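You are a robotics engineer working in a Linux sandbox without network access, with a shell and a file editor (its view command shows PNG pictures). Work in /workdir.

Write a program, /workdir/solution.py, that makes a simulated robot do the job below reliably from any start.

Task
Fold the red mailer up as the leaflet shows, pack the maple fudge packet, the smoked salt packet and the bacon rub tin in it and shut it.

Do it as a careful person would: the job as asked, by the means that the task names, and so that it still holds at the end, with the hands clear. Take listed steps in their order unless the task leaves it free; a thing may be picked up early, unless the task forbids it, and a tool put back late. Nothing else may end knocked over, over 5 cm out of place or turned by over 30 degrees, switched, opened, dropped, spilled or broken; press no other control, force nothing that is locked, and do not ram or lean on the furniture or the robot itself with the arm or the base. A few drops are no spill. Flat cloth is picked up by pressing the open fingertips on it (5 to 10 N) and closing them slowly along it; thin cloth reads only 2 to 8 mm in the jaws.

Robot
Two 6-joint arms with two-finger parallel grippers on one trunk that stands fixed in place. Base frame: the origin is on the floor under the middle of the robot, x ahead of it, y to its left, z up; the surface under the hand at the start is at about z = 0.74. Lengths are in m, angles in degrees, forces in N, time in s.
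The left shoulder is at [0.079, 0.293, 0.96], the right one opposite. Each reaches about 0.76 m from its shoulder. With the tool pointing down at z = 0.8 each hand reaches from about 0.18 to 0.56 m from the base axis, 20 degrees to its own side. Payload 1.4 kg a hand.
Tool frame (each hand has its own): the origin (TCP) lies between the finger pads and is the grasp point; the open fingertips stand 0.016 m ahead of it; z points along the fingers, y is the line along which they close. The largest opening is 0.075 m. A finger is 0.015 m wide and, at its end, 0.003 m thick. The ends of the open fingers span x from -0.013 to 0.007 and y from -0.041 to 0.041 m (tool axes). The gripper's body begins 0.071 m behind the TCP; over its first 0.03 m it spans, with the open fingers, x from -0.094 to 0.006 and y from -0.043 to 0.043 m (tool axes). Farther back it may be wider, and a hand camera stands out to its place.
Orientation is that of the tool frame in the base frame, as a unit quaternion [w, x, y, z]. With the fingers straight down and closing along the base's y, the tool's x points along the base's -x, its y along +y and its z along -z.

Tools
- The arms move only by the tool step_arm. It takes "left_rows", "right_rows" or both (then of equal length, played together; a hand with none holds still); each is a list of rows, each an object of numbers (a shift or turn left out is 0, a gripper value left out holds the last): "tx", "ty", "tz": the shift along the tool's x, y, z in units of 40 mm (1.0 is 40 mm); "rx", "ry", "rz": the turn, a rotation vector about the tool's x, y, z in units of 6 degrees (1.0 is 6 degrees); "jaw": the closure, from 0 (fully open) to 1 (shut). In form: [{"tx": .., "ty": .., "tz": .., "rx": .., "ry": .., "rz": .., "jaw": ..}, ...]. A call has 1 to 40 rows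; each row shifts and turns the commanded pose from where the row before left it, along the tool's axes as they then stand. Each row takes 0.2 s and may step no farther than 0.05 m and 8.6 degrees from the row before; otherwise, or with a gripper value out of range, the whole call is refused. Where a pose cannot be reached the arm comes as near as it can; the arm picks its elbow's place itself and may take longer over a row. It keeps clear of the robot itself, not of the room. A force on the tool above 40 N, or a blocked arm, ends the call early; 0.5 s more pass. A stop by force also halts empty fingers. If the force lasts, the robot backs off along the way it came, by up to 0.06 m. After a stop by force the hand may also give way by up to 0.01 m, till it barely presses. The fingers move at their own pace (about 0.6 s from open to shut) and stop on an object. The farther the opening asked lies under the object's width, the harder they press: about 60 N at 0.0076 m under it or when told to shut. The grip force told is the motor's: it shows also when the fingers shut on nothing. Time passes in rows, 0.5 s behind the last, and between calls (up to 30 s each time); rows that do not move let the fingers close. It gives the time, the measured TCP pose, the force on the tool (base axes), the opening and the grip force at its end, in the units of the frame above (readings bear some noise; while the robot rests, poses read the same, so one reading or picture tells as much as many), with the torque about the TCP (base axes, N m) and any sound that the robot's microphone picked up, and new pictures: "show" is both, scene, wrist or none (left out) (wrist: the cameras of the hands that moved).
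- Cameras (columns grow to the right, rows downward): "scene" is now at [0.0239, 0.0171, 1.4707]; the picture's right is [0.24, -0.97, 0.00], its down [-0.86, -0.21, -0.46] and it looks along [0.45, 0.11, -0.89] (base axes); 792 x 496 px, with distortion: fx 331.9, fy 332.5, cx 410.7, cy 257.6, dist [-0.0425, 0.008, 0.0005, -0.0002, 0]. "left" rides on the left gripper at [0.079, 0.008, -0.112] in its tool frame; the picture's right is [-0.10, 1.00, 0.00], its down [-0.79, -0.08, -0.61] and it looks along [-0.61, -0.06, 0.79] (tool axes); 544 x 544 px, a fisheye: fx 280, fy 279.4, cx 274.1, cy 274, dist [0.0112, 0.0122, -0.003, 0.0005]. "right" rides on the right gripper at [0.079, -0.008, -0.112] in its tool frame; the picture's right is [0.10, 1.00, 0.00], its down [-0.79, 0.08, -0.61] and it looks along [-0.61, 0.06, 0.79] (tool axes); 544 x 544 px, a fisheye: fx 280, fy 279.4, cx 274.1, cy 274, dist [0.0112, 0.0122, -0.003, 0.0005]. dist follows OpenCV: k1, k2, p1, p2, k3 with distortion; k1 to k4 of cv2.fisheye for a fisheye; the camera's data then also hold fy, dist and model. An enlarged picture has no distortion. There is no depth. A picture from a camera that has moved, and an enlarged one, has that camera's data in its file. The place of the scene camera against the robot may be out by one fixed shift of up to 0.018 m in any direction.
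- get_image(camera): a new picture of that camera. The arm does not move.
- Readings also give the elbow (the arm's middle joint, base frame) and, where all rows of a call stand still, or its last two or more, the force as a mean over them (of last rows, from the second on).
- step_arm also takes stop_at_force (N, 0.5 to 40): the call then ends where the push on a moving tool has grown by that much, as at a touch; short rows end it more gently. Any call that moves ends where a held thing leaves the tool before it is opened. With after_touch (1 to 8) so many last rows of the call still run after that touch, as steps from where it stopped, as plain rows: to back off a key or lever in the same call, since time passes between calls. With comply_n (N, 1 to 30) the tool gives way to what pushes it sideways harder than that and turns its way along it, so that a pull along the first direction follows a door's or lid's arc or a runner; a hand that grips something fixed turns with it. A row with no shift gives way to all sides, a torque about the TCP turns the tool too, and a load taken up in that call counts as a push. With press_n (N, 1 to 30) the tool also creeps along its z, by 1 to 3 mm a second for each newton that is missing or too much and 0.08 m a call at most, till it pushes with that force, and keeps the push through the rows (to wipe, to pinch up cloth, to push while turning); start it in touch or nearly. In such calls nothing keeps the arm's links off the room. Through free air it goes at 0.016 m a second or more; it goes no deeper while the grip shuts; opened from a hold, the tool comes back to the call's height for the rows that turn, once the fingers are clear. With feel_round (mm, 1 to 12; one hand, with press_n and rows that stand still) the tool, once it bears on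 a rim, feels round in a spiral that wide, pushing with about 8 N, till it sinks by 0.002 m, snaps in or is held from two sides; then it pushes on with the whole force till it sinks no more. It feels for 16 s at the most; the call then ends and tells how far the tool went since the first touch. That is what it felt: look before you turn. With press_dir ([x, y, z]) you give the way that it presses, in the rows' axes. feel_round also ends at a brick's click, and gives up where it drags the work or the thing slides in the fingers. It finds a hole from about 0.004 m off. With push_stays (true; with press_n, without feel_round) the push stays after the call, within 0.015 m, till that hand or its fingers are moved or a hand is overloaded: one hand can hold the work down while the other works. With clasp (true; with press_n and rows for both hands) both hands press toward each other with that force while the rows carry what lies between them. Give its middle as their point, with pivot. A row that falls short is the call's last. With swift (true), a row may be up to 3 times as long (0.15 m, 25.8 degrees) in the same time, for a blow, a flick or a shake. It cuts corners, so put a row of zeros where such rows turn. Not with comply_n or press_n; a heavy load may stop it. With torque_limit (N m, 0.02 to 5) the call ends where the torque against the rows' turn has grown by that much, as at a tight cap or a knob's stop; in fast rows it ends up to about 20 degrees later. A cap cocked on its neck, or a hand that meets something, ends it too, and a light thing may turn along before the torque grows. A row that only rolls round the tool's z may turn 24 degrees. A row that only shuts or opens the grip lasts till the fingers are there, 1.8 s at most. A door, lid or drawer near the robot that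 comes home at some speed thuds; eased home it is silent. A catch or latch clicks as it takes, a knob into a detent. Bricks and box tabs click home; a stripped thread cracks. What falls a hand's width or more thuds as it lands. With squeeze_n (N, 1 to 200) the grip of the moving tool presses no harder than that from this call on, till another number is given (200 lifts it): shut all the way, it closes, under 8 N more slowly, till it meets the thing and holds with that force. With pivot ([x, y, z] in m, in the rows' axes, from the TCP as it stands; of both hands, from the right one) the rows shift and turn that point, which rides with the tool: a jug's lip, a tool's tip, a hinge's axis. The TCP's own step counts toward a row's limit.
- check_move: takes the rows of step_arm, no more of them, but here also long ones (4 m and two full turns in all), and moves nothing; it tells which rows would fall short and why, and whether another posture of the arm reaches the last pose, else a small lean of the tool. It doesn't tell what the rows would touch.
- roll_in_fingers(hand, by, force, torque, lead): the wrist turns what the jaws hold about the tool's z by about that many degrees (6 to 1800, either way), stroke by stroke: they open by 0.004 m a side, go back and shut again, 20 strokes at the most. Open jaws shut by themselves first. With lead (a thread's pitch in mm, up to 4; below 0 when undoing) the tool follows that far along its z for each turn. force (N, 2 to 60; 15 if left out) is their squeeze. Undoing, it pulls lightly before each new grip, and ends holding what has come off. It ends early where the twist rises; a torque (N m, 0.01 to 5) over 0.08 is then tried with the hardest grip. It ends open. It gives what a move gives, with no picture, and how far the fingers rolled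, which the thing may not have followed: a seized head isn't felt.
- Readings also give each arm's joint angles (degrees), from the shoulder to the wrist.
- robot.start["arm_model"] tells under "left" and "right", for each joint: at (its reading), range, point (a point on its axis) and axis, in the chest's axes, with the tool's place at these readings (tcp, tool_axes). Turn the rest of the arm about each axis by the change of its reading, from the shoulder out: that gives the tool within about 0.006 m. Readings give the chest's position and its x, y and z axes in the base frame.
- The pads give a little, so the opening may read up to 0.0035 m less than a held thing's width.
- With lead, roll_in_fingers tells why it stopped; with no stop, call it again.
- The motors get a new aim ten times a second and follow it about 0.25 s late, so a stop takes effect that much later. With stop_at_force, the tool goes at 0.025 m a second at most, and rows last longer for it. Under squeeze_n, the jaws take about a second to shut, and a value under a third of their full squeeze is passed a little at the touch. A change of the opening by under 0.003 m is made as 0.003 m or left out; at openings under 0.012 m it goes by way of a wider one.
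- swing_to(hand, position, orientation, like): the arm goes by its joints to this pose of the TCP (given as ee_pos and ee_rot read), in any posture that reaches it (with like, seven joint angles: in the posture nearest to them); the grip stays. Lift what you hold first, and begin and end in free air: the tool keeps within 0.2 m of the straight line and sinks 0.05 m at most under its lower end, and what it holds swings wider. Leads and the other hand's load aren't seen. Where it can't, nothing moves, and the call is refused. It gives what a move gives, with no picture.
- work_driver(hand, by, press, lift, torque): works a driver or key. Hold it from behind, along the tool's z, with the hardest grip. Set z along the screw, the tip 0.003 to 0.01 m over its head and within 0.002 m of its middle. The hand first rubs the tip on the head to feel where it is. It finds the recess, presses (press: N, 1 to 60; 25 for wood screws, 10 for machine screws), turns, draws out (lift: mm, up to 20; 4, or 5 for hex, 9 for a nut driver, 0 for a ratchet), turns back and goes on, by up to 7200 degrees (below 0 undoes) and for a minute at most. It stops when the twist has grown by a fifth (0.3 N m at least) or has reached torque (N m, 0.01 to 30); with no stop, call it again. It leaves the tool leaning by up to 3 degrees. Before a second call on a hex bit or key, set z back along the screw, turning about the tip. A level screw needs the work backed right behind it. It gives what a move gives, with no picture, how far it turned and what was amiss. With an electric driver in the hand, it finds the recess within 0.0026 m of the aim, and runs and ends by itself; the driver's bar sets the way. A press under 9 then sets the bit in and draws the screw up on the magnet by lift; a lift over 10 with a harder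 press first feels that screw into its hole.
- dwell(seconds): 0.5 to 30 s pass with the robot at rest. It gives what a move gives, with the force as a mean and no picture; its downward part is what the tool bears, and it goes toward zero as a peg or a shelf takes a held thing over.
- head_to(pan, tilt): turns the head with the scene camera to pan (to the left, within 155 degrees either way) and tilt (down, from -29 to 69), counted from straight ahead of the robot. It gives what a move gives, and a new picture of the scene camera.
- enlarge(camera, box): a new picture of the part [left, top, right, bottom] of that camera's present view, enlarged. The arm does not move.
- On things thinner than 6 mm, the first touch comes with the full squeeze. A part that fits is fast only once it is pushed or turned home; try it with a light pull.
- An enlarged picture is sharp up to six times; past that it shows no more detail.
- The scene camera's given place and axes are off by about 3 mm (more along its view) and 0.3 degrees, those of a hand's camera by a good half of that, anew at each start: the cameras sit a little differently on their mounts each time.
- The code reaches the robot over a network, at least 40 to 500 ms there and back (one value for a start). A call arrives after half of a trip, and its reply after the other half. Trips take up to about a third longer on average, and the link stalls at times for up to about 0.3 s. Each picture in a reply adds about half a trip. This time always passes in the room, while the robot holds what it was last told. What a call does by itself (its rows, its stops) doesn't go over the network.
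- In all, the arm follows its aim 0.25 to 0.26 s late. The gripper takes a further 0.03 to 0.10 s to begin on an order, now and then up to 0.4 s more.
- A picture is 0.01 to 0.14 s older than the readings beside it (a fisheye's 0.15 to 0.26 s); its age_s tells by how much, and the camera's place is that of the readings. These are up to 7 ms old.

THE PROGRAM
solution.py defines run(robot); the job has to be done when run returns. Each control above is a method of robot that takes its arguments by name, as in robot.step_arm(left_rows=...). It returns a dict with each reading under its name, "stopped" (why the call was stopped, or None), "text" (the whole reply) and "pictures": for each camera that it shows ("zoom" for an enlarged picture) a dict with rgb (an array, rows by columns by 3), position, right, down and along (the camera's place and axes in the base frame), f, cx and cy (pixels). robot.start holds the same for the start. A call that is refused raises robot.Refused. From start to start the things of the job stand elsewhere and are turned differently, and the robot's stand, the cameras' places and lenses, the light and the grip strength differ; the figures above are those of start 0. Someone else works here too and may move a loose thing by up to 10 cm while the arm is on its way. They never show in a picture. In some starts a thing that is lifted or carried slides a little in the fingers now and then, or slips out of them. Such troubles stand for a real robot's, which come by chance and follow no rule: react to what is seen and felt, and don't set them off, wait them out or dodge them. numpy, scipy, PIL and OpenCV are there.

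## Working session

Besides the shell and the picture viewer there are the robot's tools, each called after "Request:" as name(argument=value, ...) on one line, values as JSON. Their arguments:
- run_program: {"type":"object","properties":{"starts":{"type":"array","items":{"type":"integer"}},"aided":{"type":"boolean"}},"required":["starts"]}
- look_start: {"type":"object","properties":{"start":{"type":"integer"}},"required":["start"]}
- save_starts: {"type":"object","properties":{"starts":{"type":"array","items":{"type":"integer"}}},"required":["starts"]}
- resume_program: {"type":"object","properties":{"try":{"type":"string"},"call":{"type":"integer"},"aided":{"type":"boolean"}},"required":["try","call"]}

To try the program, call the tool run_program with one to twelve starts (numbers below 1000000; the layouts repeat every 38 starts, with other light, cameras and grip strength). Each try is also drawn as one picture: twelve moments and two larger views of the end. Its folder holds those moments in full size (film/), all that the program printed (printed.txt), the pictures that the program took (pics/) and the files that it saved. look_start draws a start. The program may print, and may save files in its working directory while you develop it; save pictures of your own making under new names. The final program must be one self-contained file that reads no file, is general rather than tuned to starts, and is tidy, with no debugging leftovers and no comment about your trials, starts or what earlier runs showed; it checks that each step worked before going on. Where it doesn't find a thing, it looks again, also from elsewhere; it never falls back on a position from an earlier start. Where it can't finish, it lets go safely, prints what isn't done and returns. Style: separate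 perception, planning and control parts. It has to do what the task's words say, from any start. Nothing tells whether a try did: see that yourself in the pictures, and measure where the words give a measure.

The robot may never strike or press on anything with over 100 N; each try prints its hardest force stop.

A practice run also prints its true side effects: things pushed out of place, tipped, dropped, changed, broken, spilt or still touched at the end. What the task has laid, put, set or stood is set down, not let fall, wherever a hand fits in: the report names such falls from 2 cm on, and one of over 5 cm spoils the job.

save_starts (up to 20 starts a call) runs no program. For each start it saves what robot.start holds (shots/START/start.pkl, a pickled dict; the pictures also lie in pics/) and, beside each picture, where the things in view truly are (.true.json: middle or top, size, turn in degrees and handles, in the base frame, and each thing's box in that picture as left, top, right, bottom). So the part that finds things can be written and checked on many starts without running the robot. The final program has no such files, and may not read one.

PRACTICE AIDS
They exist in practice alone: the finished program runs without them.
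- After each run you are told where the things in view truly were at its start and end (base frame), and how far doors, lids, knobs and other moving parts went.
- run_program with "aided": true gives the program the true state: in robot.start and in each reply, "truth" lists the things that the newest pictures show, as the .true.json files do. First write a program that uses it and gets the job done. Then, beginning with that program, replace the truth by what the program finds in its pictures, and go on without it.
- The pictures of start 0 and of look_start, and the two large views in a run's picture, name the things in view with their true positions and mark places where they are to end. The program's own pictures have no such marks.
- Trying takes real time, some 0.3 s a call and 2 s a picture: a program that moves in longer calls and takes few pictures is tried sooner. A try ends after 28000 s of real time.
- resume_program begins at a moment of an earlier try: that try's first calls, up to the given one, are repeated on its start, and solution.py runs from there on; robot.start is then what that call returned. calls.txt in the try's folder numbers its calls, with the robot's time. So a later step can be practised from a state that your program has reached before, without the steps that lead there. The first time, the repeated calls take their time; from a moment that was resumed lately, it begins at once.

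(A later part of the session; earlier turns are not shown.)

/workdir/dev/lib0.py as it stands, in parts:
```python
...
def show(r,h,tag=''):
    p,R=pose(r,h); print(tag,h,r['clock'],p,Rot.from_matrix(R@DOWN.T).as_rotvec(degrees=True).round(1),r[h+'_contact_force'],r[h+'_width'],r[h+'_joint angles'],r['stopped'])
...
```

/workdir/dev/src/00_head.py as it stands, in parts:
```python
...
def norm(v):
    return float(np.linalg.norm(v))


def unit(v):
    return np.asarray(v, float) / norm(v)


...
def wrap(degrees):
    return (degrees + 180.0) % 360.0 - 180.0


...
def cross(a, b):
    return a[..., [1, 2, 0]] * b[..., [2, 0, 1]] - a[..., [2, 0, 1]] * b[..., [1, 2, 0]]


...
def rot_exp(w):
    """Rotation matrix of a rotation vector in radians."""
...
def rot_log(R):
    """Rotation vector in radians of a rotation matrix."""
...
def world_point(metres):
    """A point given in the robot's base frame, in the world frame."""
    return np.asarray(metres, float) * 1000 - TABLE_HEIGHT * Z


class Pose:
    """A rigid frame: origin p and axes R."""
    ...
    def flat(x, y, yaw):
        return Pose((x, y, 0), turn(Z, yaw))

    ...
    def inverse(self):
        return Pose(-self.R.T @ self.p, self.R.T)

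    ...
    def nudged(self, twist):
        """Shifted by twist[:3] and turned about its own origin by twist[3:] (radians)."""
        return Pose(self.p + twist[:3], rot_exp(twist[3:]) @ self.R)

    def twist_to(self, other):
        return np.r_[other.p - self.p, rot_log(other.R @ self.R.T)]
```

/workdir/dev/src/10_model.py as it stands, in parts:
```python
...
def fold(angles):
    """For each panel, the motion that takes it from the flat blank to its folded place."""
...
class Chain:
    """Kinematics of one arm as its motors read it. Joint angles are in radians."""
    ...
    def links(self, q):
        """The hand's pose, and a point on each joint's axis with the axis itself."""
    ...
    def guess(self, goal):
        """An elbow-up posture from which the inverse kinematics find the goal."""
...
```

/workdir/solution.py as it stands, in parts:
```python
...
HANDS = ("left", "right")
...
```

```bash
cd /workdir; cat > dev/src/20_control.py <<'E'
# ==========================================================================================
# Control
# ==========================================================================================

OPEN = 75.0


class Blocked(Failure):
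    """The robot ended a motion early."""


class Way:
    """A point of a hand's path: its pose, the force that it is to exert there and its opening."""

    def __init__(self, pose, force=(0, 0, 0), width=None):
        self.pose, self.force, self.width = pose, np.asarray(force, float), width


class Arm:
    """One arm. It turns paths into rows that allow for its soft and sticky joints."""

    STIFFNESS = vec(80, 80, 80, 10, 10, 10) * 1000
    DEAD_BAND = np.radians([0.35, 1.5, 0.95, 0.8, 0.8, 0.8])
    LIMIT_MARGIN = np.radians(2.0)
    TABLE_MIDDLE = vec(400, 0, 0)

    def __init__(self, name, start):
        self.name = name
        chest = Pose(world_point(start["chest position"]), np.array(start["chest axes"]).T)
        self.chain = Chain(start["arm_model"][name], chest)
        self.joint_offsets, self.stand = np.zeros(6), Pose()
        self.bands = np.array([self.DEAD_BAND, self.DEAD_BAND])
        self.read(start)
        self.restart()
        self.width_sent = self.width

    def read(self, reply):
        w, x, y, z = reply[f"{self.name}_ee_rot"]
        tool = Pose(world_point(reply[f"{self.name}_ee_pos"]), Rotation.from_quat([x, y, z, w]).as_matrix())
        self.reading = tool @ Pose(Chain.FINGER_END * Z)
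        joints = np.radians(reply[f"{self.name}_joint angles"])[Chain.JOINTS]
        self.q = self.chain.inverse(self.reading, joints)[0]
        self.width = reply[f"{self.name}_width"] * 1000
        self.sensed_force = np.array(reply[f"{self.name}_contact_force"], float)

    def restart(self):
        """Take the pose that is read as the one that is commanded."""
        self.aim, self.aim_q, self.goal_q = self.reading, self.q, self.q
        self.heading, self.force = np.zeros(6), np.zeros(3)

    def forward(self, q):
        """The hand's true pose at these joint readings, and its Jacobian."""
        hand, J = self.chain.forward(q + self.joint_offsets)
        return self.stand @ hand, J

    @property
    def pose(self):
        return self.forward(self.q)[0]

    @property
    def goal(self):
        return self.forward(self.goal_q)[0]

    def solve(self, pose, q=None):
        """Joint readings for a true pose, and by how much they miss it."""
        return self.chain.inverse(pose, self.chain.guess(pose) if q is None else q, self.forward, self.LIMIT_MARGIN)

    def rows_along(self, ways, step, swing):
        """Rows for straight lines from way to way, at most `step` mm and `swing` degrees each."""
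        rows, pose, force, width = [], self.goal, self.force, self.width_sent
        for way in ways:
            twist, end_width = pose.twist_to(way.pose), width if way.width is None else way.width
            count = int(max(norm(twist[:3]) / step, np.degrees(norm(twist[3:])) / swing,
                            norm(way.force - force) / 5, abs(end_width - width) / 25) + 0.99) or 1
            for share in np.arange(1, count + 1) / count:
                q = self.solve(pose.nudged(twist * share), self.goal_q)[0]
                rows += self._rows_to(q, force + (way.force - force) * share)
                self._set_width(rows[-1], width + (end_width - width) * share, share == 1)
            pose, force, width = way.pose, way.force, end_width
        return rows

    def rows_by_joints(self, ways, step, swing):
        """Rows for a journey through free air, on which the joints turn evenly."""
        rows = []
        for way in ways:
            first, last = self.goal_q, self.solve(way.pose)[0]
            shift = norm(way.pose.p - self.goal.p)
            count = int(max(shift / step, np.degrees(np.abs(last - first).max()) / swing)) + 1
            begin = len(rows)
            for share in np.arange(1, count + 1) / count:
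                rows += self._rows_to(first + (last - first) * share, way.force)
            if way.width is not None:
                self._set_width(rows[begin], way.width, True)
        return rows

    def _set_width(self, row, width, exact):
        if abs(width - self.width_sent) > (0.01 if exact else 3.5):
            self.width_sent = width
            row["jaw"] = float(np.clip(1 - width / OPEN, 0, 1))

    def _rows_to(self, q, force):
        """Aim beyond q by the joints' dead bands and by what the force bends them."""
        self.heading = np.clip(self.heading + (q - self.goal_q) / np.radians(0.15), -1, 1)
        self.goal_q, self.force = q, force
        bend = self.chain.forward(q)[1][:3].T @ force / self.STIFFNESS
        aim_q = q + bend + self.heading * np.where(self.heading > 0, *self.bands)
        self.aim_q = np.clip(aim_q, *self.chain.limits.T)
        aim = self.chain.forward(self.aim_q)[0]
        to_tool = Pose(-Chain.FINGER_END * Z)
        change = (self.aim @ to_tool).inverse() @ aim @ to_tool
        self.aim = aim
        spin = rot_log(change.R)
        count = int(max(norm(change.p) / 49, np.degrees(norm(spin)) / 8.5)) + 1
        rows = []
        for i in range(count):
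            shift = rot_exp(spin * i / count).T @ change.p
            values = np.r_[shift / 40, np.degrees(spin) / 6] / count
            rows.append(dict(zip(("tx", "ty", "tz", "rx", "ry", "rz"), values.tolist())))
        return rows

    def learn_dead_bands(self):
        """At rest in free air, each joint trails its aim by its dead band."""
        trail = (self.aim_q - self.q) * self.heading
        for i in np.flatnonzero(np.abs(self.heading) == 1):
            band = self.bands[int(self.heading[i] < 0)]
            band[i] += 0.6 * (np.clip(trail[i], 0.2 * self.DEAD_BAND[i], 2 * self.DEAD_BAND[i]) - band[i])


class Body:
    """The robot: moves the two arms together and keeps their readings."""

    def __init__(self, robot):
        self.robot = robot
        self.arms = {name: Arm(name, robot.start) for name in HANDS}
        self.heard = ""

    def move(self, paths, step=12.0, swing=5.0, rest=1):
        """Lead each hand in straight lines along its ways, then rest for some rows."""
        self._play({hand: self.arms[hand].rows_along(ways, step, swing) for hand, ways in paths.items()}, rest)

    def travel(self, paths, step=35.0, swing=7.0, rest=2):
        """Take each hand through free air to its ways."""
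        self._play({hand: self.arms[hand].rows_by_joints(ways, step, swing) for hand, ways in paths.items()}, rest)
        if rest >= 2:
            for hand in paths:
                self.arms[hand].learn_dead_bands()

    def wait(self, seconds):
        self._note(self.robot.dwell(seconds=seconds))

    def _play(self, rows, rest):
        count = max(map(len, rows.values())) + rest
        rows = {hand: own + [{}] * (count - len(own)) for hand, own in rows.items()}
        for first in range(0, count, 40):
            reply = self.robot.step_arm(**{f"{hand}_rows": own[first:first + 40] for hand, own in rows.items()})
            self._note(reply)
            if reply["stopped"]:
                for hand in rows:
                    self.arms[hand].restart()
                raise Blocked(reply["stopped"])

    def _note(self, reply):
        self.heard += reply["text"]
        for arm in self.arms.values():
            arm.read(reply)


E
cat > dev/geom.py <<'E'
# offline clearance tool; exec'd after the source parts
from scipy.spatial import cKDTree, ConvexHull
def hull_pts(V,ds=5):
    V=np.array(V,float);h=ConvexHull(V);o=[]
    for a,b,c in V[h.simplices]:
        n=int(max(norm(b-a),norm(c-a),norm(c-b))/ds)+1
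        i,j=np.mgrid[0:n+1,0:n+1];m=i+j<=n;o.append(a+np.outer(i[m]/n,b-a)+np.outer(j[m]/n,c-a))
    P=np.vstack(o);return P[np.unique((P/ (ds*.7)).round().astype(int),axis=0,return_index=True)[1]]
def boxv(x,y,z): return [(a,b,c) for a in x for b in y for c in z]
_lv=[(0,-5.5,3),(-27,-28,7),(-60,-56,19),(-84,-92,25)]
_FV=[[(x,y,z) for z,x0,t in _lv[i:i+2] for x in (x0,6.5) for y in (0,t)] for i in range(3)]
_F=np.vstack([hull_pts(v,3 if i==0 else 5) for i,v in enumerate(_FV)])
_cyl=[(-44+30*cos(a),30*sin(a),z) for a in range(0,360,30) for z in (-116,-216)]
_BV=[boxv((-94,6),(-43,43),(-116,-87)),_cyl,boxv((-14,76),(-10,10),(-143,-133)),boxv((74,104),(-16,16),(-155,-124))]
_B=np.vstack([hull_pts(v,7) for v in _BV])
def hand_cloud(T,w):
    return T(np.vstack([(_F+[0,w/2,0])*[1,s,1] for s in(1,-1)])),T(_B)
def sph(c,r,n=150):
    i=np.arange(n)+.5;p=np.arccos(1-2*i/n);t=np.pi*(1+5**.5)*i;return c+r*np.c_[np.cos(t)*np.sin(p),np.sin(t)*np.sin(p),np.cos(p)]
def arm_cloud(ch,q):
    T,P,A=ch.links(q);o=[]
    for a,b,r in ((P[1],P[2],40),(P[2],P[3],36),(P[3],P[4],36),(P[4],P[5],34)):
        for s in np.linspace(0,1,int(norm(b-a)/20)+2): o.append(sph(a+(b-a)*s,r,60))
    return np.vstack(o)
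def panel_dist(P,name,M):
    L=M.inverse()(P);O=PANELS[name].outline[:,:2];a=O;b=np.roll(O,-1,0);d=b-a
    t=np.clip(((L[:,None,:2]-a)*d).sum(2)/(d*d).sum(1),0,1);e=np.linalg.norm(L[:,None,:2]-a-t[...,None]*d,axis=2).min(1)
    ins=(((a[:,1]>L[:,None,1])!=(b[:,1]>L[:,None,1]))&(L[:,None,0]<a[:,0]+(L[:,None,1]-a[:,1])*d[:,0]/(d[:,1]+1e-9))).sum(1)%2==1
    return np.hypot(e*~ins,L[:,2]-1.3)-1.3
def short(n): return ''.join(w[0] for w in n.split()) if ' ' in n else n
def clear(arms,qs,ws,box,angles,tipfree=22):
    """returns dict of clearances"""
    o={};cl={};M=fold(angles)
    for h,q in qs.items():
        ch=arms[h].chain;T=ch.forward(q)[0];F,B=hand_cloud(T,ws[h]);A=arm_cloud(ch,q);cl[h]=np.vstack([F,B,A])
        far=np.vstack([F[T.inverse()(F)[:,2]<-tipfree],B,A]);o[h[0]+':table']=far[:,2].min()
        near=far[(far[:,2]<260)&(np.abs(far[:,:2]-box.p[:2]).max(1)<330)]
        for n in PANELS:
            Mn=box@M[n];c=Mn(PANELS[n].outline);m=((near>c.min(0)-25)&(near<c.max(0)+25)).all(1)
            if m.any(): o[h[0]+':'+short(n)]=panel_dist(near[m],n,Mn).min()
        o[h[0]+':lim']=np.degrees(np.minimum(q-ch.limits[:,0],ch.limits[:,1]-q)).min()
    if len(cl)==2: o['hands']=cKDTree(cl['left']).query(cl['right'],distance_upper_bound=150)[0].min()
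    return o
def draw(arms,qs,ws,box,angles,title='',views=((-25,35),(90,5)),size=330,scale=.62):
    M=fold(angles);ims=[]
    for az,el in views:
        f=vec(cos(el)*cos(az),cos(el)*sin(az),-sin(el));r=unit(cross(f,Z));d=cross(f,r);c=box.p+[0,0,110]
        pr=lambda P:np.c_[(P-c)@r*scale+size/2,(P-c)@d*scale+size/2];items=[]
        for n,p in PANELS.items():
            P=(box@M[n])(p.outline);k=.55+.45*abs((box@M[n]).R[:,2]@unit(vec(-.4,.3,.8)));items.append(((P@f).mean()+(300 if P[:,2].max()<4 else 0),pr(P),(50*k,50*k,230*k)))
        for h,q in qs.items():
            ch=arms[h].chain;T,Pj,_=ch.links(q);col=(150,90,40) if h=='left' else (40,130,60)
            for V in [(np.array(v)+[0,ws[h]/2,0])*[1,s,1] for v in _FV for s in(1,-1)]+_BV:
                P=T(V);items.append(((P@f).mean(),cv2.convexHull(pr(P).astype('f4'))[:,0],col))
            for i in(2,3,4):
                P=np.vstack([sph(Pj[i],35,40),sph(Pj[i+1],35,40)]);items.append(((P@f).mean(),cv2.convexHull(pr(P).astype('f4'))[:,0],tuple(x+70 for x in col)))
        im=np.full((size,size,3),235,np.uint8)
        for _,u,col in sorted(items,key=lambda t:-t[0]):
            u=u.round().astype(np.int32);cv2.fillPoly(im,[u],col);cv2.polylines(im,[u],True,(0,0,0))
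        ims.append(im)
    im=np.hstack(ims);cv2.putText(im,title,(3,14),0,.5,(0,0,0));return im
E
cat > dev/base.py <<'E'
import pickle,glob
for f in ('00_head','10_model','20_control'): exec(open(f'/workdir/dev/src/{f}.py').read())
exec(open('/workdir/dev/geom.py').read())
np.set_printoptions(precision=1,suppress=True,linewidth=200)
START=pickle.load(open('/workdir/shots/17/start.pkl','rb'));ARMS={h:Arm(h,START) for h in HANDS}
def pointing(lx,ly,cam):
    z=unit([np.tan(np.radians(lx)),np.tan(np.radians(ly)),-1]);x=vec(cos(cam),sin(cam),0);x=unit(x-Z*(x@z)/z[2]);return np.stack([x,cross(z,x),z],1)
def ev(title,xc,angles,yc=0,yaw=-90,pic=None,**hands):
    box=Pose.flat(xc,yc,yaw);qs={};ws={};s=title+': '
    for h,(p,R,w) in hands.items():
        qs[h],m=ARMS[h].solve(box@Pose(p,R));ws[h]=w;s+=f'{h[0]} {np.degrees(qs[h]).round().astype(int)}'+(f' MISS {m:.0f} ' if m>1 else ' ')
    o=clear(ARMS,qs,ws,box,angles);print(s,' '.join(f'{k}={v:.0f}' for k,v in o.items() if v<(100 if k=='hands' else 12)))
    if pic is not None: pic.append(draw(ARMS,qs,ws,box,angles,title))
def save(pic,cols=2):
    while len(pic)%cols: pic.append(pic[0]*0)
    cv2.imwrite('/workdir/view/a.png',np.vstack([np.hstack(pic[i:i+cols]) for i in range(0,len(pic),cols)]))
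E
cat > /tmp/e1.py <<'E'
exec(open('/workdir/dev/base.py').read())
pic=[]
def arcp(a,r,x): return (x,-56.5-r*cos(a),r*sin(a))
for nm,L in (('A',((0,5,3),pointing(40,0,-90),0)),('B',((0,5,3),pointing(40,-15,-110),0)),('C',((0,10,3),pointing(35,-10,-150),0)),('D',((0,10,3),pointing(45,0,-75),0))):
  for a in (0,60,100,150):
    ev(f'front {nm} {a}',410,{'front wall':a},left=L,right=(arcp(a,62 if a<70 else 52,25),pointing(-5,12,0),0),pic=pic if nm=='A' else None)
save(pic)
E
python3 /tmp/e1.py
```

```text
front A 0: l [25 52 94 15 54 31] r [ 57  35 115  19  97 -33]  hands=8
front A 60: l [25 52 94 15 54 31] r [ 53  30 107  31  97 -37]  hands=29
front A 100: l [25 52 94 15 54 31] r [ 49  35 100  33  96 -41]  r:fw=11 hands=23
front A 150: l [25 52 94 15 54 31] r [ 45  43  94  32  95 -45]  l:fw=-0 l:lfe=11 hands=4
front B 0: l [25 62 73 39 49  6] r [ 57  35 115  19  97 -33]  hands=48
front B 60: l [25 62 73 39 49  6] r [ 53  30 107  31  97 -37]  hands=62
front B 100: l [25 62 73 39 49  6] r [ 49  35 100  33  96 -41]  r:fw=11 hands=48
front B 150: l [25 62 73 39 49  6] r [ 45  43  94  32  95 -45]  l:fw=5 hands=8
front C 0: l [ 30  55  80  35  56 -33] r [ 57  35 115  19  97 -33]  hands=78
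front C 60: l [ 30  55  80  35  56 -33] r [ 53  30 107  31  97 -37]  hands=51
front C 100: l [ 30  55  80  35  56 -33] r [ 49  35 100  33  96 -41]  r:fw=11 hands=27
front C 150: l [ 30  55  80  35  56 -33] r [ 45  43  94  32  95 -45]  l:fw=4 hands=1
front D 0: l [22 54 97  9 49 50] r [ 57  35 115  19  97 -33]  l:table=9 l:bottom=6 l:lbe=10 hands=9
front D 60: l [22 54 97  9 49 50] r [ 53  30 107  31  97 -37]  l:table=9 l:bottom=6 l:lbe=10 hands=10
front D 100: l [22 54 97  9 49 50] r [ 49  35 100  33  96 -41]  l:table=9 l:bottom=6 l:lbe=10 r:fw=11 hands=1
front D 150: l [22 54 97  9 49 50] r [ 45  43  94  32  95 -45]  l:table=9 l:bottom=6 l:fw=-1 l:lfe=5 l:lbe=10 hands=1
```

View /workdir/view/a.png

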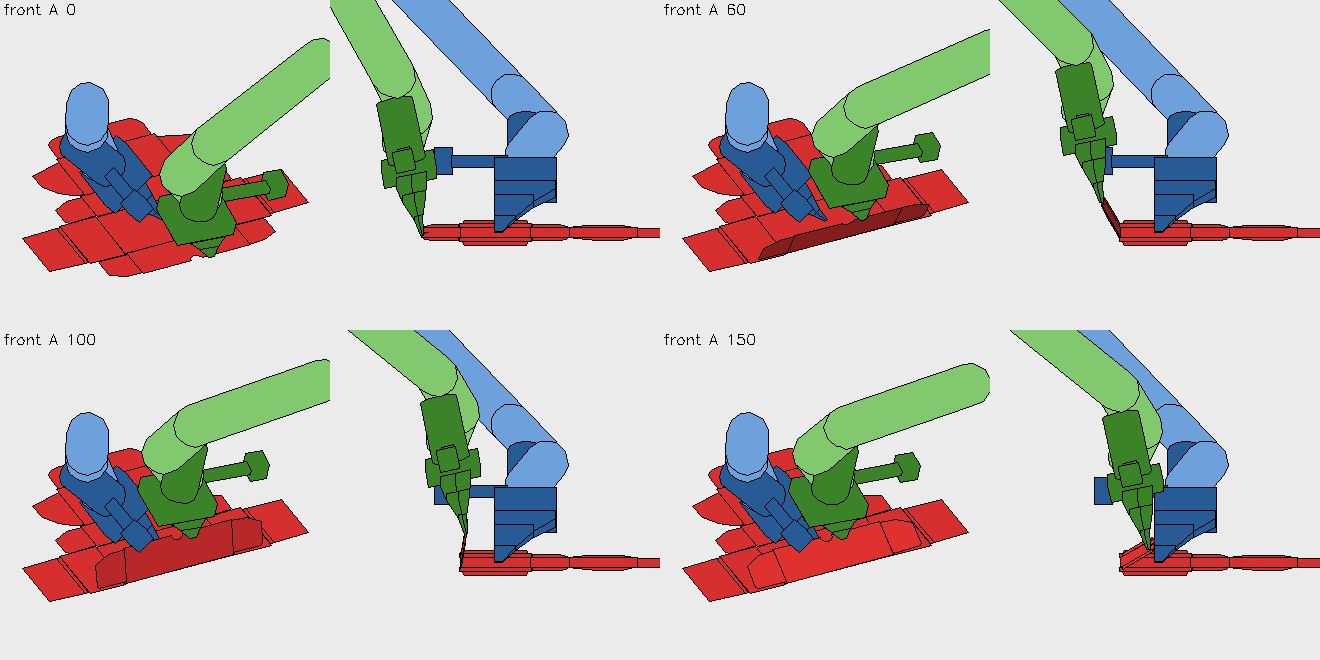

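```bash
cd /workdir; python3 - <<'E'
s=open('dev/src/20_control.py').read()
s=s.replace('''    def rows_along(self''','''    def spheres(self, q=None, width=None):
        """Centres and radii of spheres that cover the arm and its gripper."""
        hand, points, _ = self.chain.links((self.q if q is None else q) + self.joint_offsets)
        half = (self.width if width is None else width) / 2
        gripper = [(x, side * (half + y), z, r) for side in (-1, 1) for x, y, z, r in self.FINGER_SPHERES]
        gripper = np.array(gripper + self.GRIPPER_SPHERES)
        centres, radii = [hand(gripper[:, :3])], [gripper[:, 3]]
        for joint, count, radius in ((1, 6, 50), (2, 7, 44), (3, 2, 40), (4, 2, 38)):
            centres.append(np.linspace(points[joint], points[joint + 1], count))
            radii.append(np.full(count, radius))
        return self.stand(np.vstack(centres)), np.concatenate(radii)

    def rows_along(self''')
s=s.replace('''    TABLE_MIDDLE = vec(400, 0, 0)
''','''    FINGER_SPHERES = [(0, 1.5, -6, 8), (-4, 3, -17, 12), (-11, 4, -33, 18), (-6, 8, -55, 17), (-34, 8, -58, 22),
                      (-12, 10, -76, 21), (-42, 10, -78, 21), (-72, 10, -80, 21)]
    GRIPPER_SPHERES = [(x, y, -102, 27) for x in (-16, -44, -72) for y in (-22, 22)] + [
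        (-44, 0, -135, 36), (-44, 0, -170, 36), (15, 0, -138, 15), (38, 0, -138, 15), (60, 0, -138, 15),
        (89, 0, -140, 24)]
''')
open('dev/src/20_control.py','w').write(s)
E
cat > dev/src/30_vision.py <<'E'
# ==========================================================================================
# Perception: pictures, and the fit of the mailer's model to them
# ==========================================================================================

RED = 0.23


class Picture:
    """One picture with its lens, and the camera's place as the robot gives it."""

    def __init__(self, camera, data):
        self.camera, self.data = camera, data
        self.given = Pose(world_point(data["position"]), np.stack([data["right"], data["down"], data["along"]], 1))
        self.pose = self.given
        self.focal = vec(data["f"], data.get("fy", data["f"]))
        self.centre = vec(data["cx"], data["cy"])
        self.rgb = cv2.GaussianBlur(data["rgb"].astype(np.float32), (0, 0), 0.8)
        self.size = vec(*self.rgb.shape[1::-1])
        total = self.rgb.sum(2)
        self.redness = (self.rgb[..., 0] - self.rgb[..., 1]) / (total + 15)
        self.shade = np.log(total + 15)

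    def project(self, points):
        local = (points - self.pose.p) @ self.pose.R
        radius, depth = np.hypot(local[..., 0], local[..., 1]) + 1e-9, local[..., 2]
        k = self.data.get("dist", np.zeros(4))
        if self.data.get("model") == "fisheye":
            angle = np.arctan2(radius, depth)
            scale = angle * np.polyval([k[3], k[2], k[1], k[0], 1], angle ** 2) / radius
        else:
            depth = np.maximum(depth, 1.0)
            scale = np.polyval([k[1], k[0], 1], np.minimum(radius / depth, 2) ** 2) / depth
        return local[..., :2] * scale[..., None] * self.focal + self.centre

    def contains(self, pixels, margin=3):
        inside = ((pixels > margin) & (pixels < self.size - 1 - margin)).all(-1)
        if self.data.get("model") == "fisheye":
            inside &= np.linalg.norm(pixels - self.centre, axis=-1) < 1.07 * self.focal[0]
        return inside

    @staticmethod
    def sample(image, pixels):
        pixels = pixels.astype(np.float32)
        return cv2.remap(image, pixels[..., 0], pixels[..., 1], cv2.INTER_LINEAR, borderMode=cv2.BORDER_REPLICATE)


def inside_outline(points, outline):
    """Which of the points lie inside the polygon, going by x and y."""
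    a, b = outline, np.roll(outline, -1, 0)
    x, y = points[:, None, 0], points[:, None, 1]
    crossing = a[:, 0] + (y - a[:, 1]) * (b[:, 0] - a[:, 0]) / (b[:, 1] - a[:, 1] + 1e-9)
    return (((a[:, 1] > y) != (b[:, 1] > y)) & (x < crossing)).sum(1) % 2 == 1


def first_hits(eye, rays, places):
    """How far each ray goes till it meets a panel, and that panel's normal."""
    distance, normal = np.full(len(rays), np.inf), np.zeros_like(rays)
    for name, place in places.items():
        outline = PANELS[name].outline
        origin, local = place.inverse()(eye), rays @ place.R
        reach = (CARD / 2 - origin[2]) / (local[:, 2] + 1e-12)
        points = origin + local * reach[:, None]
        near = (points[:, :2] > outline[:, :2].min(0)) & (points[:, :2] < outline[:, :2].max(0))
        hit = np.flatnonzero(near.all(1) & (reach > 0) & (reach < distance))
        hit = hit[inside_outline(points[hit], outline)]
        distance[hit], normal[hit] = reach[hit], place.R[:, 2]
    return distance, normal


def hidden_by(spheres, eye, points):
    """Which of the points the eye cannot see for the spheres."""
    centres, radii = spheres
    distance = np.linalg.norm(points - eye, axis=1)
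    along = (points - eye) / distance[:, None] @ (centres - eye).T
    off = np.sum((centres - eye) ** 2, 1) - along ** 2
    around_eye = np.linalg.norm(centres - eye, axis=1) < radii + 20
    return ((off < radii ** 2) & (along > 0) & (along < distance[:, None]) & ~around_eye).any(1)


def outline_samples(outline, spacing=4.0):
    """Points along a polygon's sides, clear of its corners, and the outward normals there."""
    points, normals = [], []
    for a, b in zip(outline, np.roll(outline, -1, 0)):
        count = int(norm(b - a) / spacing) - 1
        if count > 0:
            points += list(np.linspace(a, b, count + 2)[1:-1])
            normals += [unit(cross(b - a, Z))] * count
    return np.array(points), np.array(normals)


EDGE_SAMPLES = {name: outline_samples(panel.outline) for name, panel in PANELS.items()}


class Edges:
    """The points on the panels' edges that a picture should show."""

    def __init__(self, picture, places, spheres, names=PANELS):
        eye = picture.pose.p
        points = np.vstack([places[name](EDGE_SAMPLES[name][0]) for name in names])
        outward = np.vstack([EDGE_SAMPLES[name][1] @ places[name].R.T for name in names])
        counts = [len(EDGE_SAMPLES[name][0]) for name in names]
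        normal = np.repeat([places[name].R[:, 2] for name in names], counts, 0)
        panel = np.repeat(list(names), counts)

        distance = np.linalg.norm(points - eye, axis=1)
        rays = (points - eye) / distance[:, None]
        away = cross(rays, cross(outward, normal))
        facing = np.linalg.norm(away, axis=1)
        away *= (np.sign(np.sum(away * outward, 1)) / (facing + 1e-9))[:, None]
        rim = normal * np.sign(np.sum(normal * away, 1))[:, None] * CARD / 2
        beside = points + rim + 2.5 * away - eye
        behind, behind_normal = first_hits(eye, beside / np.linalg.norm(beside, axis=1)[:, None], places)
        on_red = np.isfinite(behind)
        same_face = (np.abs(np.sum(behind_normal * normal, 1)) > 0.8) & (behind < distance + 14)
        seen = (first_hits(eye, rays, places)[0] > distance - 5) & (behind > distance - 12) & ~same_face
        points = points + rim * ~on_red[:, None]
        seen &= (facing > 0.3) & picture.contains(picture.project(points), 6) & ~hidden_by(spheres, eye, points)

        self.points, self.on_red, self.panel = points[seen], on_red[seen], panel[seen]
        self.pixels = picture.project(self.points)
        slopes = np.stack([picture.project(self.points + 0.05 * axis) - self.pixels for axis in (X, Y, Z)], 2) / 0.05
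        along = np.einsum("nij,nj->ni", slopes, cross(outward, normal)[seen])
        across = along[:, ::-1] * [1, -1] / (np.linalg.norm(along, axis=1)[:, None] + 1e-12)
        self.across = across * np.sign(np.einsum("ni,nij,nj->n", across, slopes, away[seen]))[:, None]
        self.gradient = np.einsum("ni,nij->nj", self.across, slopes)
        self.scale = np.linalg.norm(self.gradient, axis=1)

    def responses(self, picture, reach):
        """How well an edge of the expected kind shows at offsets across each point's edge."""
        offsets = np.arange(-reach - 3, reach + 3.1, 0.5)
        pixels = self.pixels[:, None] + offsets[:, None] * self.across[:, None]
        redness, shade = picture.sample(picture.redness, pixels), picture.sample(picture.shade, pixels)
        inner, outer = redness[:, :-12] > RED, redness[:, 12:] > RED
        rim = (redness[:, 4:-8] - redness[:, 8:-4]) * (inner & ~outer) / 0.15
        step = np.abs(shade[:, 4:-8] - shade[:, 8:-4]) * (inner & outer) / 0.15
        response = np.where(self.on_red[:, None], step, rim) * picture.contains(pixels[:, 6:-6])
        return offsets[6:-6], response

    def find(self, picture, reach):
        """For each point the offset of the best edge within its reach, and whether there is one."""
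        offsets, response = self.responses(picture, int(reach.max()) + 1)
        peak = np.zeros_like(response, bool)
        peak[:, 1:-1] = (response[:, 1:-1] >= response[:, :-2]) & (response[:, 1:-1] > response[:, 2:])
        nearness = np.exp(-0.5 * (offsets / reach[:, None]) ** 2) * (np.abs(offsets) <= reach[:, None])
        score = np.sqrt(np.clip(response, 0, 2)) * nearness * (peak & (response > 0.35))
        rows, best = np.arange(len(score)), np.clip(score.argmax(1), 1, len(offsets) - 2)
        before, at, after = (response[rows, best + i] for i in (-1, 0, 1))
        fraction = np.clip(0.5 * (before - after) / np.minimum(before - 2 * at + after, -1e-6), -1, 1)
        return offsets[best] + 0.5 * fraction, score.max(1) > 0


class Tracker:
    """One estimate of the mailer's place and creases and of the errors of cameras and arms.

    The state holds, in millimetres and radians: the mailer's x, y and yaw; its crease angles;
    the scene camera's error; for each arm the offsets of its joints, of its stand and of its
    camera; and the play in the joints of the arm that took the newest picture.
    """

    PLACE, SCENE, PLAY = slice(0, 3), slice(19, 25), slice(61, 67)
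    CREASE = {name: 3 + i for i, name in enumerate(CREASES)}
    JOINTS = {"left": slice(25, 31), "right": slice(43, 49)}
    STAND = {"left": slice(31, 37), "right": slice(49, 55)}
    MOUNT = {"left": slice(37, 43), "right": slice(55, 61)}
    PLAY_SPREAD = np.radians(0.12)
    STAND_PIVOT = vec(400, 0, 0)

    def __init__(self, arms):
        self.arms = arms
        arm = np.r_[[np.radians(1.8)] * 6, [1.5] * 3, [0.004] * 3, [1.2] * 3, [0.003] * 3]
        spread = np.r_[100, 100, 1, [0.01] * len(CREASES), [9] * 3, [0.006] * 3, arm, arm, [self.PLAY_SPREAD] * 6]
        self.state, self.cover = np.zeros(len(spread)), np.diag(spread ** 2)

    @property
    def place(self):
        x, y, yaw = self.state[self.PLACE]
        return Pose.flat(x, y, np.degrees(yaw))

    @property
    def angles(self):
        return {name: float(np.degrees(self.state[i])) for name, i in self.CREASE.items()}

    def spread(self, crease):
        return float(np.degrees(np.sqrt(self.cover[self.CREASE[crease], self.CREASE[crease]])))

    def panel_places(self, angles=None):
        place = self.place
        return {name: place @ motion for name, motion in fold(angles or self.angles).items()}

    def spheres(self):
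        centres, radii = zip(*(arm.spheres() for arm in self.arms.values()))
        return np.vstack(centres), np.concatenate(radii)

    def _forget(self, index, value, spread):
        self.cover[index, :] = self.cover[:, index] = 0
        self.state[index], self.cover[index, index] = value, spread ** 2

    def expect_place(self, place, shift, swing):
        for i, (value, spread) in enumerate(zip((*place.p[:2], np.radians(place.yaw)),
                                                (shift, shift, np.radians(swing)))):
            self._forget(i, value, spread)

    def expect_angle(self, crease, angle, spread):
        self._forget(self.CREASE[crease], np.radians(angle), np.radians(spread))

    def loosen(self, shift=2.0, swing=1.0, bend=1.0):
        """Allow for small motions since the last picture."""
        self.cover[:19, :19] += np.diag(np.r_[shift, shift, np.radians(swing), [np.radians(bend)] * 16] ** 2)

    def place_camera(self, picture):
        """Set the picture's camera, and the arms, to where the estimate has them."""
        for hand, arm in self.arms.items():
            arm.joint_offsets = self.state[self.JOINTS[hand]].copy()
            arm.stand = Pose(self.STAND_PIVOT).nudged(self.state[self.STAND[hand]]) @ Pose(-self.STAND_PIVOT)
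        if picture.camera == "scene":
            picture.pose = picture.given.nudged(self.state[self.SCENE])
        else:
            arm = self.arms[picture.camera]
            mount = arm.reading.inverse() @ picture.given @ Pose().nudged(self.state[self.MOUNT[arm.name]])
            picture.pose = arm.forward(arm.q + self.state[self.PLAY])[0] @ mount

    def _jacobian(self, picture, edges, places):
        """How each edge point's offset in the picture changes with the state."""
        g, points = edges.gradient, edges.points
        H = np.zeros((len(points), len(self.state)))

        def about(pivot):
            return cross(points - pivot, g)

        H[:, :2], H[:, 2] = g[:, :2], about(self.place.p)[:, 2]
        carried = {name: edges.panel == name for name in PANELS}
        for name in CREASES[::-1]:
            panel, place = PANELS[name], places[name]
            H[:, self.CREASE[name]] = about(place(panel.hinge)) @ (place.R @ panel.axis) * carried[name]
            carried[panel.parent] = carried[panel.parent] | carried[name]
        if picture.camera == "scene":
            H[:, self.SCENE] = -np.c_[g, about(picture.pose.p)]
            return H
        hand, arm = picture.camera, self.arms[picture.camera]
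        _, pivots, axes = arm.chain.links(arm.q + arm.joint_offsets)
        H[:, self.JOINTS[hand]] = H[:, self.PLAY] = -np.stack([about(p) @ a for p, a in zip(pivots, axes)], 1)
        H[:, self.STAND[hand]] = -np.c_[g, about(self.STAND_PIVOT)]
        H[:, self.MOUNT[hand]] = -np.c_[g @ picture.pose.R, about(picture.pose.p) @ picture.pose.R]
        return H

    def fit(self, picture):
        """Fit the estimate to a picture. Gives the share of the expected edges that it shows.

        The estimate stays as it was where too few of them are found.
        """
        for index in range(self.PLAY.start, self.PLAY.stop):
            self._forget(index, 0.0, self.PLAY_SPREAD)
        prior, information = self.state.copy(), np.linalg.inv(self.cover)
        spheres, share = self.spheres(), 0.0
        for trust in (2.5, 1.6, 1.0, 0.5, 0.25, 0.1, 0.0):
            self.place_camera(picture)
            places = self.panel_places()
            edges = Edges(picture, places, spheres)
            if len(edges.points) < 40:
                share = 0.0
                break
            H = self._jacobian(picture, edges, places)
            noise = np.hypot(0.5, np.where(edges.on_red, 1.2, 0.4) * edges.scale)
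            reach = np.clip(trust * np.sqrt(np.sum(H @ self.cover * H, 1)) + 2.5 * noise, 2, 50)
            offsets, found = edges.find(picture, reach)
            step = np.zeros(len(prior))
            for width in (1.0, 0.7, 0.5, 0.35, 0.3):
                misfit = (offsets - H @ step) / np.maximum(width * reach, noise)
                weight = found / (1 + misfit ** 2) ** 2 / (3 * noise) ** 2
                posterior = information + (H.T * weight) @ H
                step = np.linalg.solve(posterior, H.T @ (weight * offsets) + information @ (prior - self.state))
            self.state = self.state + step
            share = float(np.mean((found & (np.abs(offsets - H @ step) < 2 * noise))[~edges.on_red]))
        if share > 0.55:
            self.cover = np.linalg.inv(posterior)
        else:
            self.state = prior
        self.state[self.PLAY] = 0
        self.place_camera(picture)
        return share


E
cat >> dev/base.py <<'E'
for f in sorted(glob.glob('/workdir/dev/src/3*.py')): exec(open(f).read())
import json
def truth_of(n):
    o={}
    for f in glob.glob(f'/workdir/shots/{n}/pics/*.true.json'):
        j=json.load(open(f))
        for t in (j if isinstance(j,list) else j['things']): o[t['name']]=t
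    return o
def overlay(tr,pic):
    e=Edges(pic,tr.panel_places(),tr.spheres());o=pic.data['rgb'][...,::-1].copy()
    if len(e.points):
        off,f=e.find(pic,np.full(len(e.points),3.))
        for p,g,r in zip(e.pixels,f,e.on_red): cv2.circle(o,tuple(p.round().astype(int).tolist()),1,((255,255,0) if r else (0,255,0)) if g else (255,0,0),-1)
    return o
E
cat > /tmp/e2.py <<'E'
exec(open('/workdir/dev/base.py').read())
import time
ims=[]
for n in range(0,38,1):
    st=pickle.load(open(f'/workdir/shots/{n}/start.pkl','rb'));arms={h:Arm(h,st) for h in HANDS};tr=Tracker(arms);m=truth_of(n)['red mailer']
    tr.expect_place(Pose.flat(m['centre'][0]*1000,m['centre'][1]*1000,m['yaw']),10,2);t=time.time();s=[]
    for c in ('scene','left','right'):
        p=Picture(c,st['pictures'][c]);s.append(tr.fit(p))
        if n in(2,): ims.append(cv2.resize(overlay(tr,p),None,fx=496/p.size[1],fy=496/p.size[1]))
    print(n,np.round(s,2)*100,tr.place.p[:2]-np.array(m['centre'][:2])*1000,round(wrap(tr.place.yaw-m['yaw']),1),np.degrees(tr.state[25:31]),np.degrees(tr.state[43:49]),round(time.time()-t,1))
cv2.imwrite('/workdir/view/a.png',np.hstack(ims))
E
OMP_NUM_THREADS=1 python3 /tmp/e2.py
```

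```text
0 [82. 91. 91.] [5.2 0.2] 0.5 [-2.   1.5 -1.5  2.8 -0.2  0.6] [-1.1 -2.3  1.7 -2.1 -2.2  3.5] 0.5
1 [99. 99. 99.] [2.6 0.7] -0.5 [ 0.2 -2.   0.7 -1.7  1.6  1.4] [-0.7  0.3 -0.7  1.1 -0.6 -0.8] 0.5
2 [70. 77. 99.] [ 2.2 -1.2] 0.3 [-0.3  0.   0.   0.6 -0.2 -1.1] [-1.  -0.7  0.3 -0.8 -1.1  2.1] 0.5
3 [72. 98. 85.] [3.3 2.9] -0.1 [-0.4 -0.8  0.1 -0.4  1.2  0.8] [-0.2  0.2 -0.7  0.2  0.3 -0.4] 0.5
4 [98. 98. 99.] [0.8 0.8] -0.9 [-1.1  0.6 -0.   0.1 -0.5  1.8] [-0.5  0.8 -0.1  1.3  0.2  0.4] 0.4
5 [99. 96. 94.] [ 2.  -0.6] -0.1 [ 0.5 -0.6  0.5 -1.4 -0.1 -0.8] [ 0.8  0.9 -0.1  1.3 -0.8 -1.4] 0.5
6 [98. 97. 94.] [4.4 1.3] -0.1 [-1.  -0.7  0.1 -0.1 -0.5  0.5] [ 0.4 -0.  -0.1 -0.5  0.3 -1.1] 0.4
7 [77. 89. 68.] [ 4.  -1.3] -0.1 [ 0.5  0.2 -0.2  1.1 -0.9 -2.2] [ 2.6 -1.  -0.5 -3.4  0.7  0.3] 0.6
8 [99. 99. 80.] [-4.9  1.1] 0.2 [-1.4  0.1  0.7  2.4 -0.8  0.5] [-0.   0.8 -0.1  2.1 -2.3 -0.5] 0.6
9 [100.  97.  97.] [ 5.2 -2.7] 0.6 [ 0.1  0.1 -1.1  0.1 -0.2 -1.9] [-0.8 -1.2  0.7 -0.5 -0.5  2.2] 0.5
10 [100.  97.  99.] [ 3.  -0.2] 0.1 [-0.7  0.  -0.8 -0.1 -1.   0.1] [-0.2 -0.6  0.8 -0.4 -1.4  2.1] 0.4
11 [73. 84. 99.] [1.2 0.3] -0.1 [-1.2 -0.1  0.2 -0.8 -0.9  0.7] [ 0.9 -0.3  0.6 -0.7  0.9 -0.1] 0.5
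12 [ 98.  98. 100.] [2.2 2.3] 0.2 [-0.8  0.2 -0.2  0.5  2.7  0.7] [-0.7 -0.1 -0.4 -0.1 -1.6 -0.5] 0.5
13 [99. 99. 99.] [1.4 0.6] -0.0 [-0.6 -0.7  0.3 -0.  -1.6  0.8] [-0.4  0.2  0.4  0.9  0.1 -0.5] 0.5
14 [95. 94. 92.] [-1.1 -1.5] 0.3 [ 0.3 -1.   0.9 -0.8  0.5  0.4] [-0.5  0.6 -0.1  1.8  0.3 -1.4] 0.5
15 [86. 95. 90.] [0.2 4.3] -0.1 [ 0.2  1.2 -0.4  1.  -1.4  0.6] [ 3.1 -1.   0.2 -3.1  0.2 -2.1] 0.6
16 [82. 99. 81.] [0.  3.7] -0.5 [-0.  -0.5  0.2 -0.6  2.1 -0.5] [ 1.3 -0.3  0.  -0.7 -0.4 -3.5] 0.5
17 [95. 98. 96.] [ 5.5 -0.9] 0.2 [-1.7  0.9 -1.   0.7 -0.4  0.3] [ 1.6 -1.2  0.2 -3.   1.2 -0.6] 0.5
18 [85. 96. 93.] [ 4.5 -3.9] -0.2 [-0.  -0.7  0.4 -0.9  0.5  0.8] [-0.7 -0.   0.  -0.  -1.4 -0.6] 0.4
19 [100.  99.  96.] [-3.8 -1. ] -0.4 [ 0.1 -2.7  1.6 -1.7 -0.4  0.6] [-0.5  1.8 -0.7  2.4  1.8 -2.5] 0.6
20 [ 90.  98. 100.] [ 3.3 -0.1] -1.1 [ 1.  -2.4  0.8 -0.9  1.4  2.1] [-0.6  1.6 -1.7  1.7  1.4 -1.6] 0.5
21 [68. 87. 78.] [5.3 0.2] -0.2 [ 0.7 -1.8 -0.2 -1.3  1.4 -4. ] [ 0.6  0.2 -0.3 -3.6 -1.6 -2.6] 0.5
22 [100.  96.  98.] [-2.1  2.9] -0.2 [-1.4  1.5 -0.7  2.6  1.4  0.6] [-0.2 -0.5  0.6 -1.  -0.7  3. ] 0.5
23 [86. 99. 86.] [ 7.4 -0.5] -0.5 [-0.4 -0.7  0.2 -2.9 -0.4  0.8] [ 0.3 -0.  -0.3 -2.2  0.6  1.6] 0.5
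24 [98. 94. 98.] [ 1.  -3.8] -0.4 [-1.2 -0.5 -0.6 -1.4  1.1 -2.1] [ 0.7 -0.1 -0.2 -0.8  2.  -1.2] 0.5
25 [100.  97. 100.] [ 6.6 -4.8] -0.4 [-1.4  1.4 -1.7 -0.4 -2.2  1.8] [ 0.9 -1.8  1.  -2.1  2.3  0.7] 0.5
26 [90. 98. 92.] [ 3.4 -0.3] -0.4 [-0.5  1.3 -0.7  0.7  1.9 -2.6] [ 1.  -2.7  1.3 -2.2 -2.1 -1.3] 0.5
27 [99. 98. 99.] [ 3.9 -1.4] -0.1 [-0.  -0.3 -0.5  0.9  0.3 -1.7] [-0.1 -0.5  0.3 -0.8  1.9  1.9] 0.5
28 [98. 97. 96.] [-0.5  3.3] 0.2 [-0.9  1.8 -1.3  1.3 -0.6  1.7] [ 0.8 -0.4  1.  -2.2 -1.   2. ] 0.5
29 [100. 100. 100.] [3.5 2.1] -0.2 [ 0.2 -1.4  0.2 -1.1  1.1  2.5] [-1.2  0.2 -0.4  0.9 -0.9  1.3] 0.7
30 [72. 97. 82.] [-1.8 -1. ] -0.1 [-0.5  0.3 -0.1  1.3  0.3 -1.6] [ 0.3 -0.3  0.9 -0.1 -1.9 -1.4] 0.5
31 [100.  92.  96.] [6.3 1.2] 1.0 [-0.4  0.8 -1.   1.5 -0.1 -2.9] [-0.3 -2.2  0.2 -1.7  1.7 -2.1] 0.7
32 [99. 89. 97.] [ 3.9 -4. ] -0.1 [-0.8 -1.1  0.1 -1.1 -2.3 -3.9] [-1.3 -0.2 -0.3 -0.2 -1.5 -0.5] 0.6
33 [68. 80. 74.] [ 2.2 -2.1] -0.1 [-0.8 -0.5 -0.1  0.3 -2.1 -0.8] [ 0.5 -0.1  0.4 -0.9 -0.3 -0.1] 0.5
34 [99. 99. 99.] [ 7.5 -0.5] 0.4 [-0.  -0.6 -0.4 -1.9  1.2  0.8] [-0.2 -0.5 -0.3 -0.8 -1.   0.8] 0.4
35 [96. 99. 97.] [2.2 0.7] 0.1 [-0.7 -0.   0.3  0.9 -0.4  0.5] [-1.   0.3 -0.3  0.2  0.2  2.3] 0.5
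36 [91. 94. 96.] [-0.4 -1.2] 0.1 [-0.4  0.3 -0.6  1.8  0.8 -2.5] [-0.5 -0.3  0.5 -0.5 -0.7  1.1] 0.5
37 [98. 99. 94.] [7.3 1.2] 0.3 [-0.5 -2.   0.6 -2.7  0.7 -0.6] [-0.2  0.7 -0.5 -1.3 -0.3 -3.2] 0.6
```

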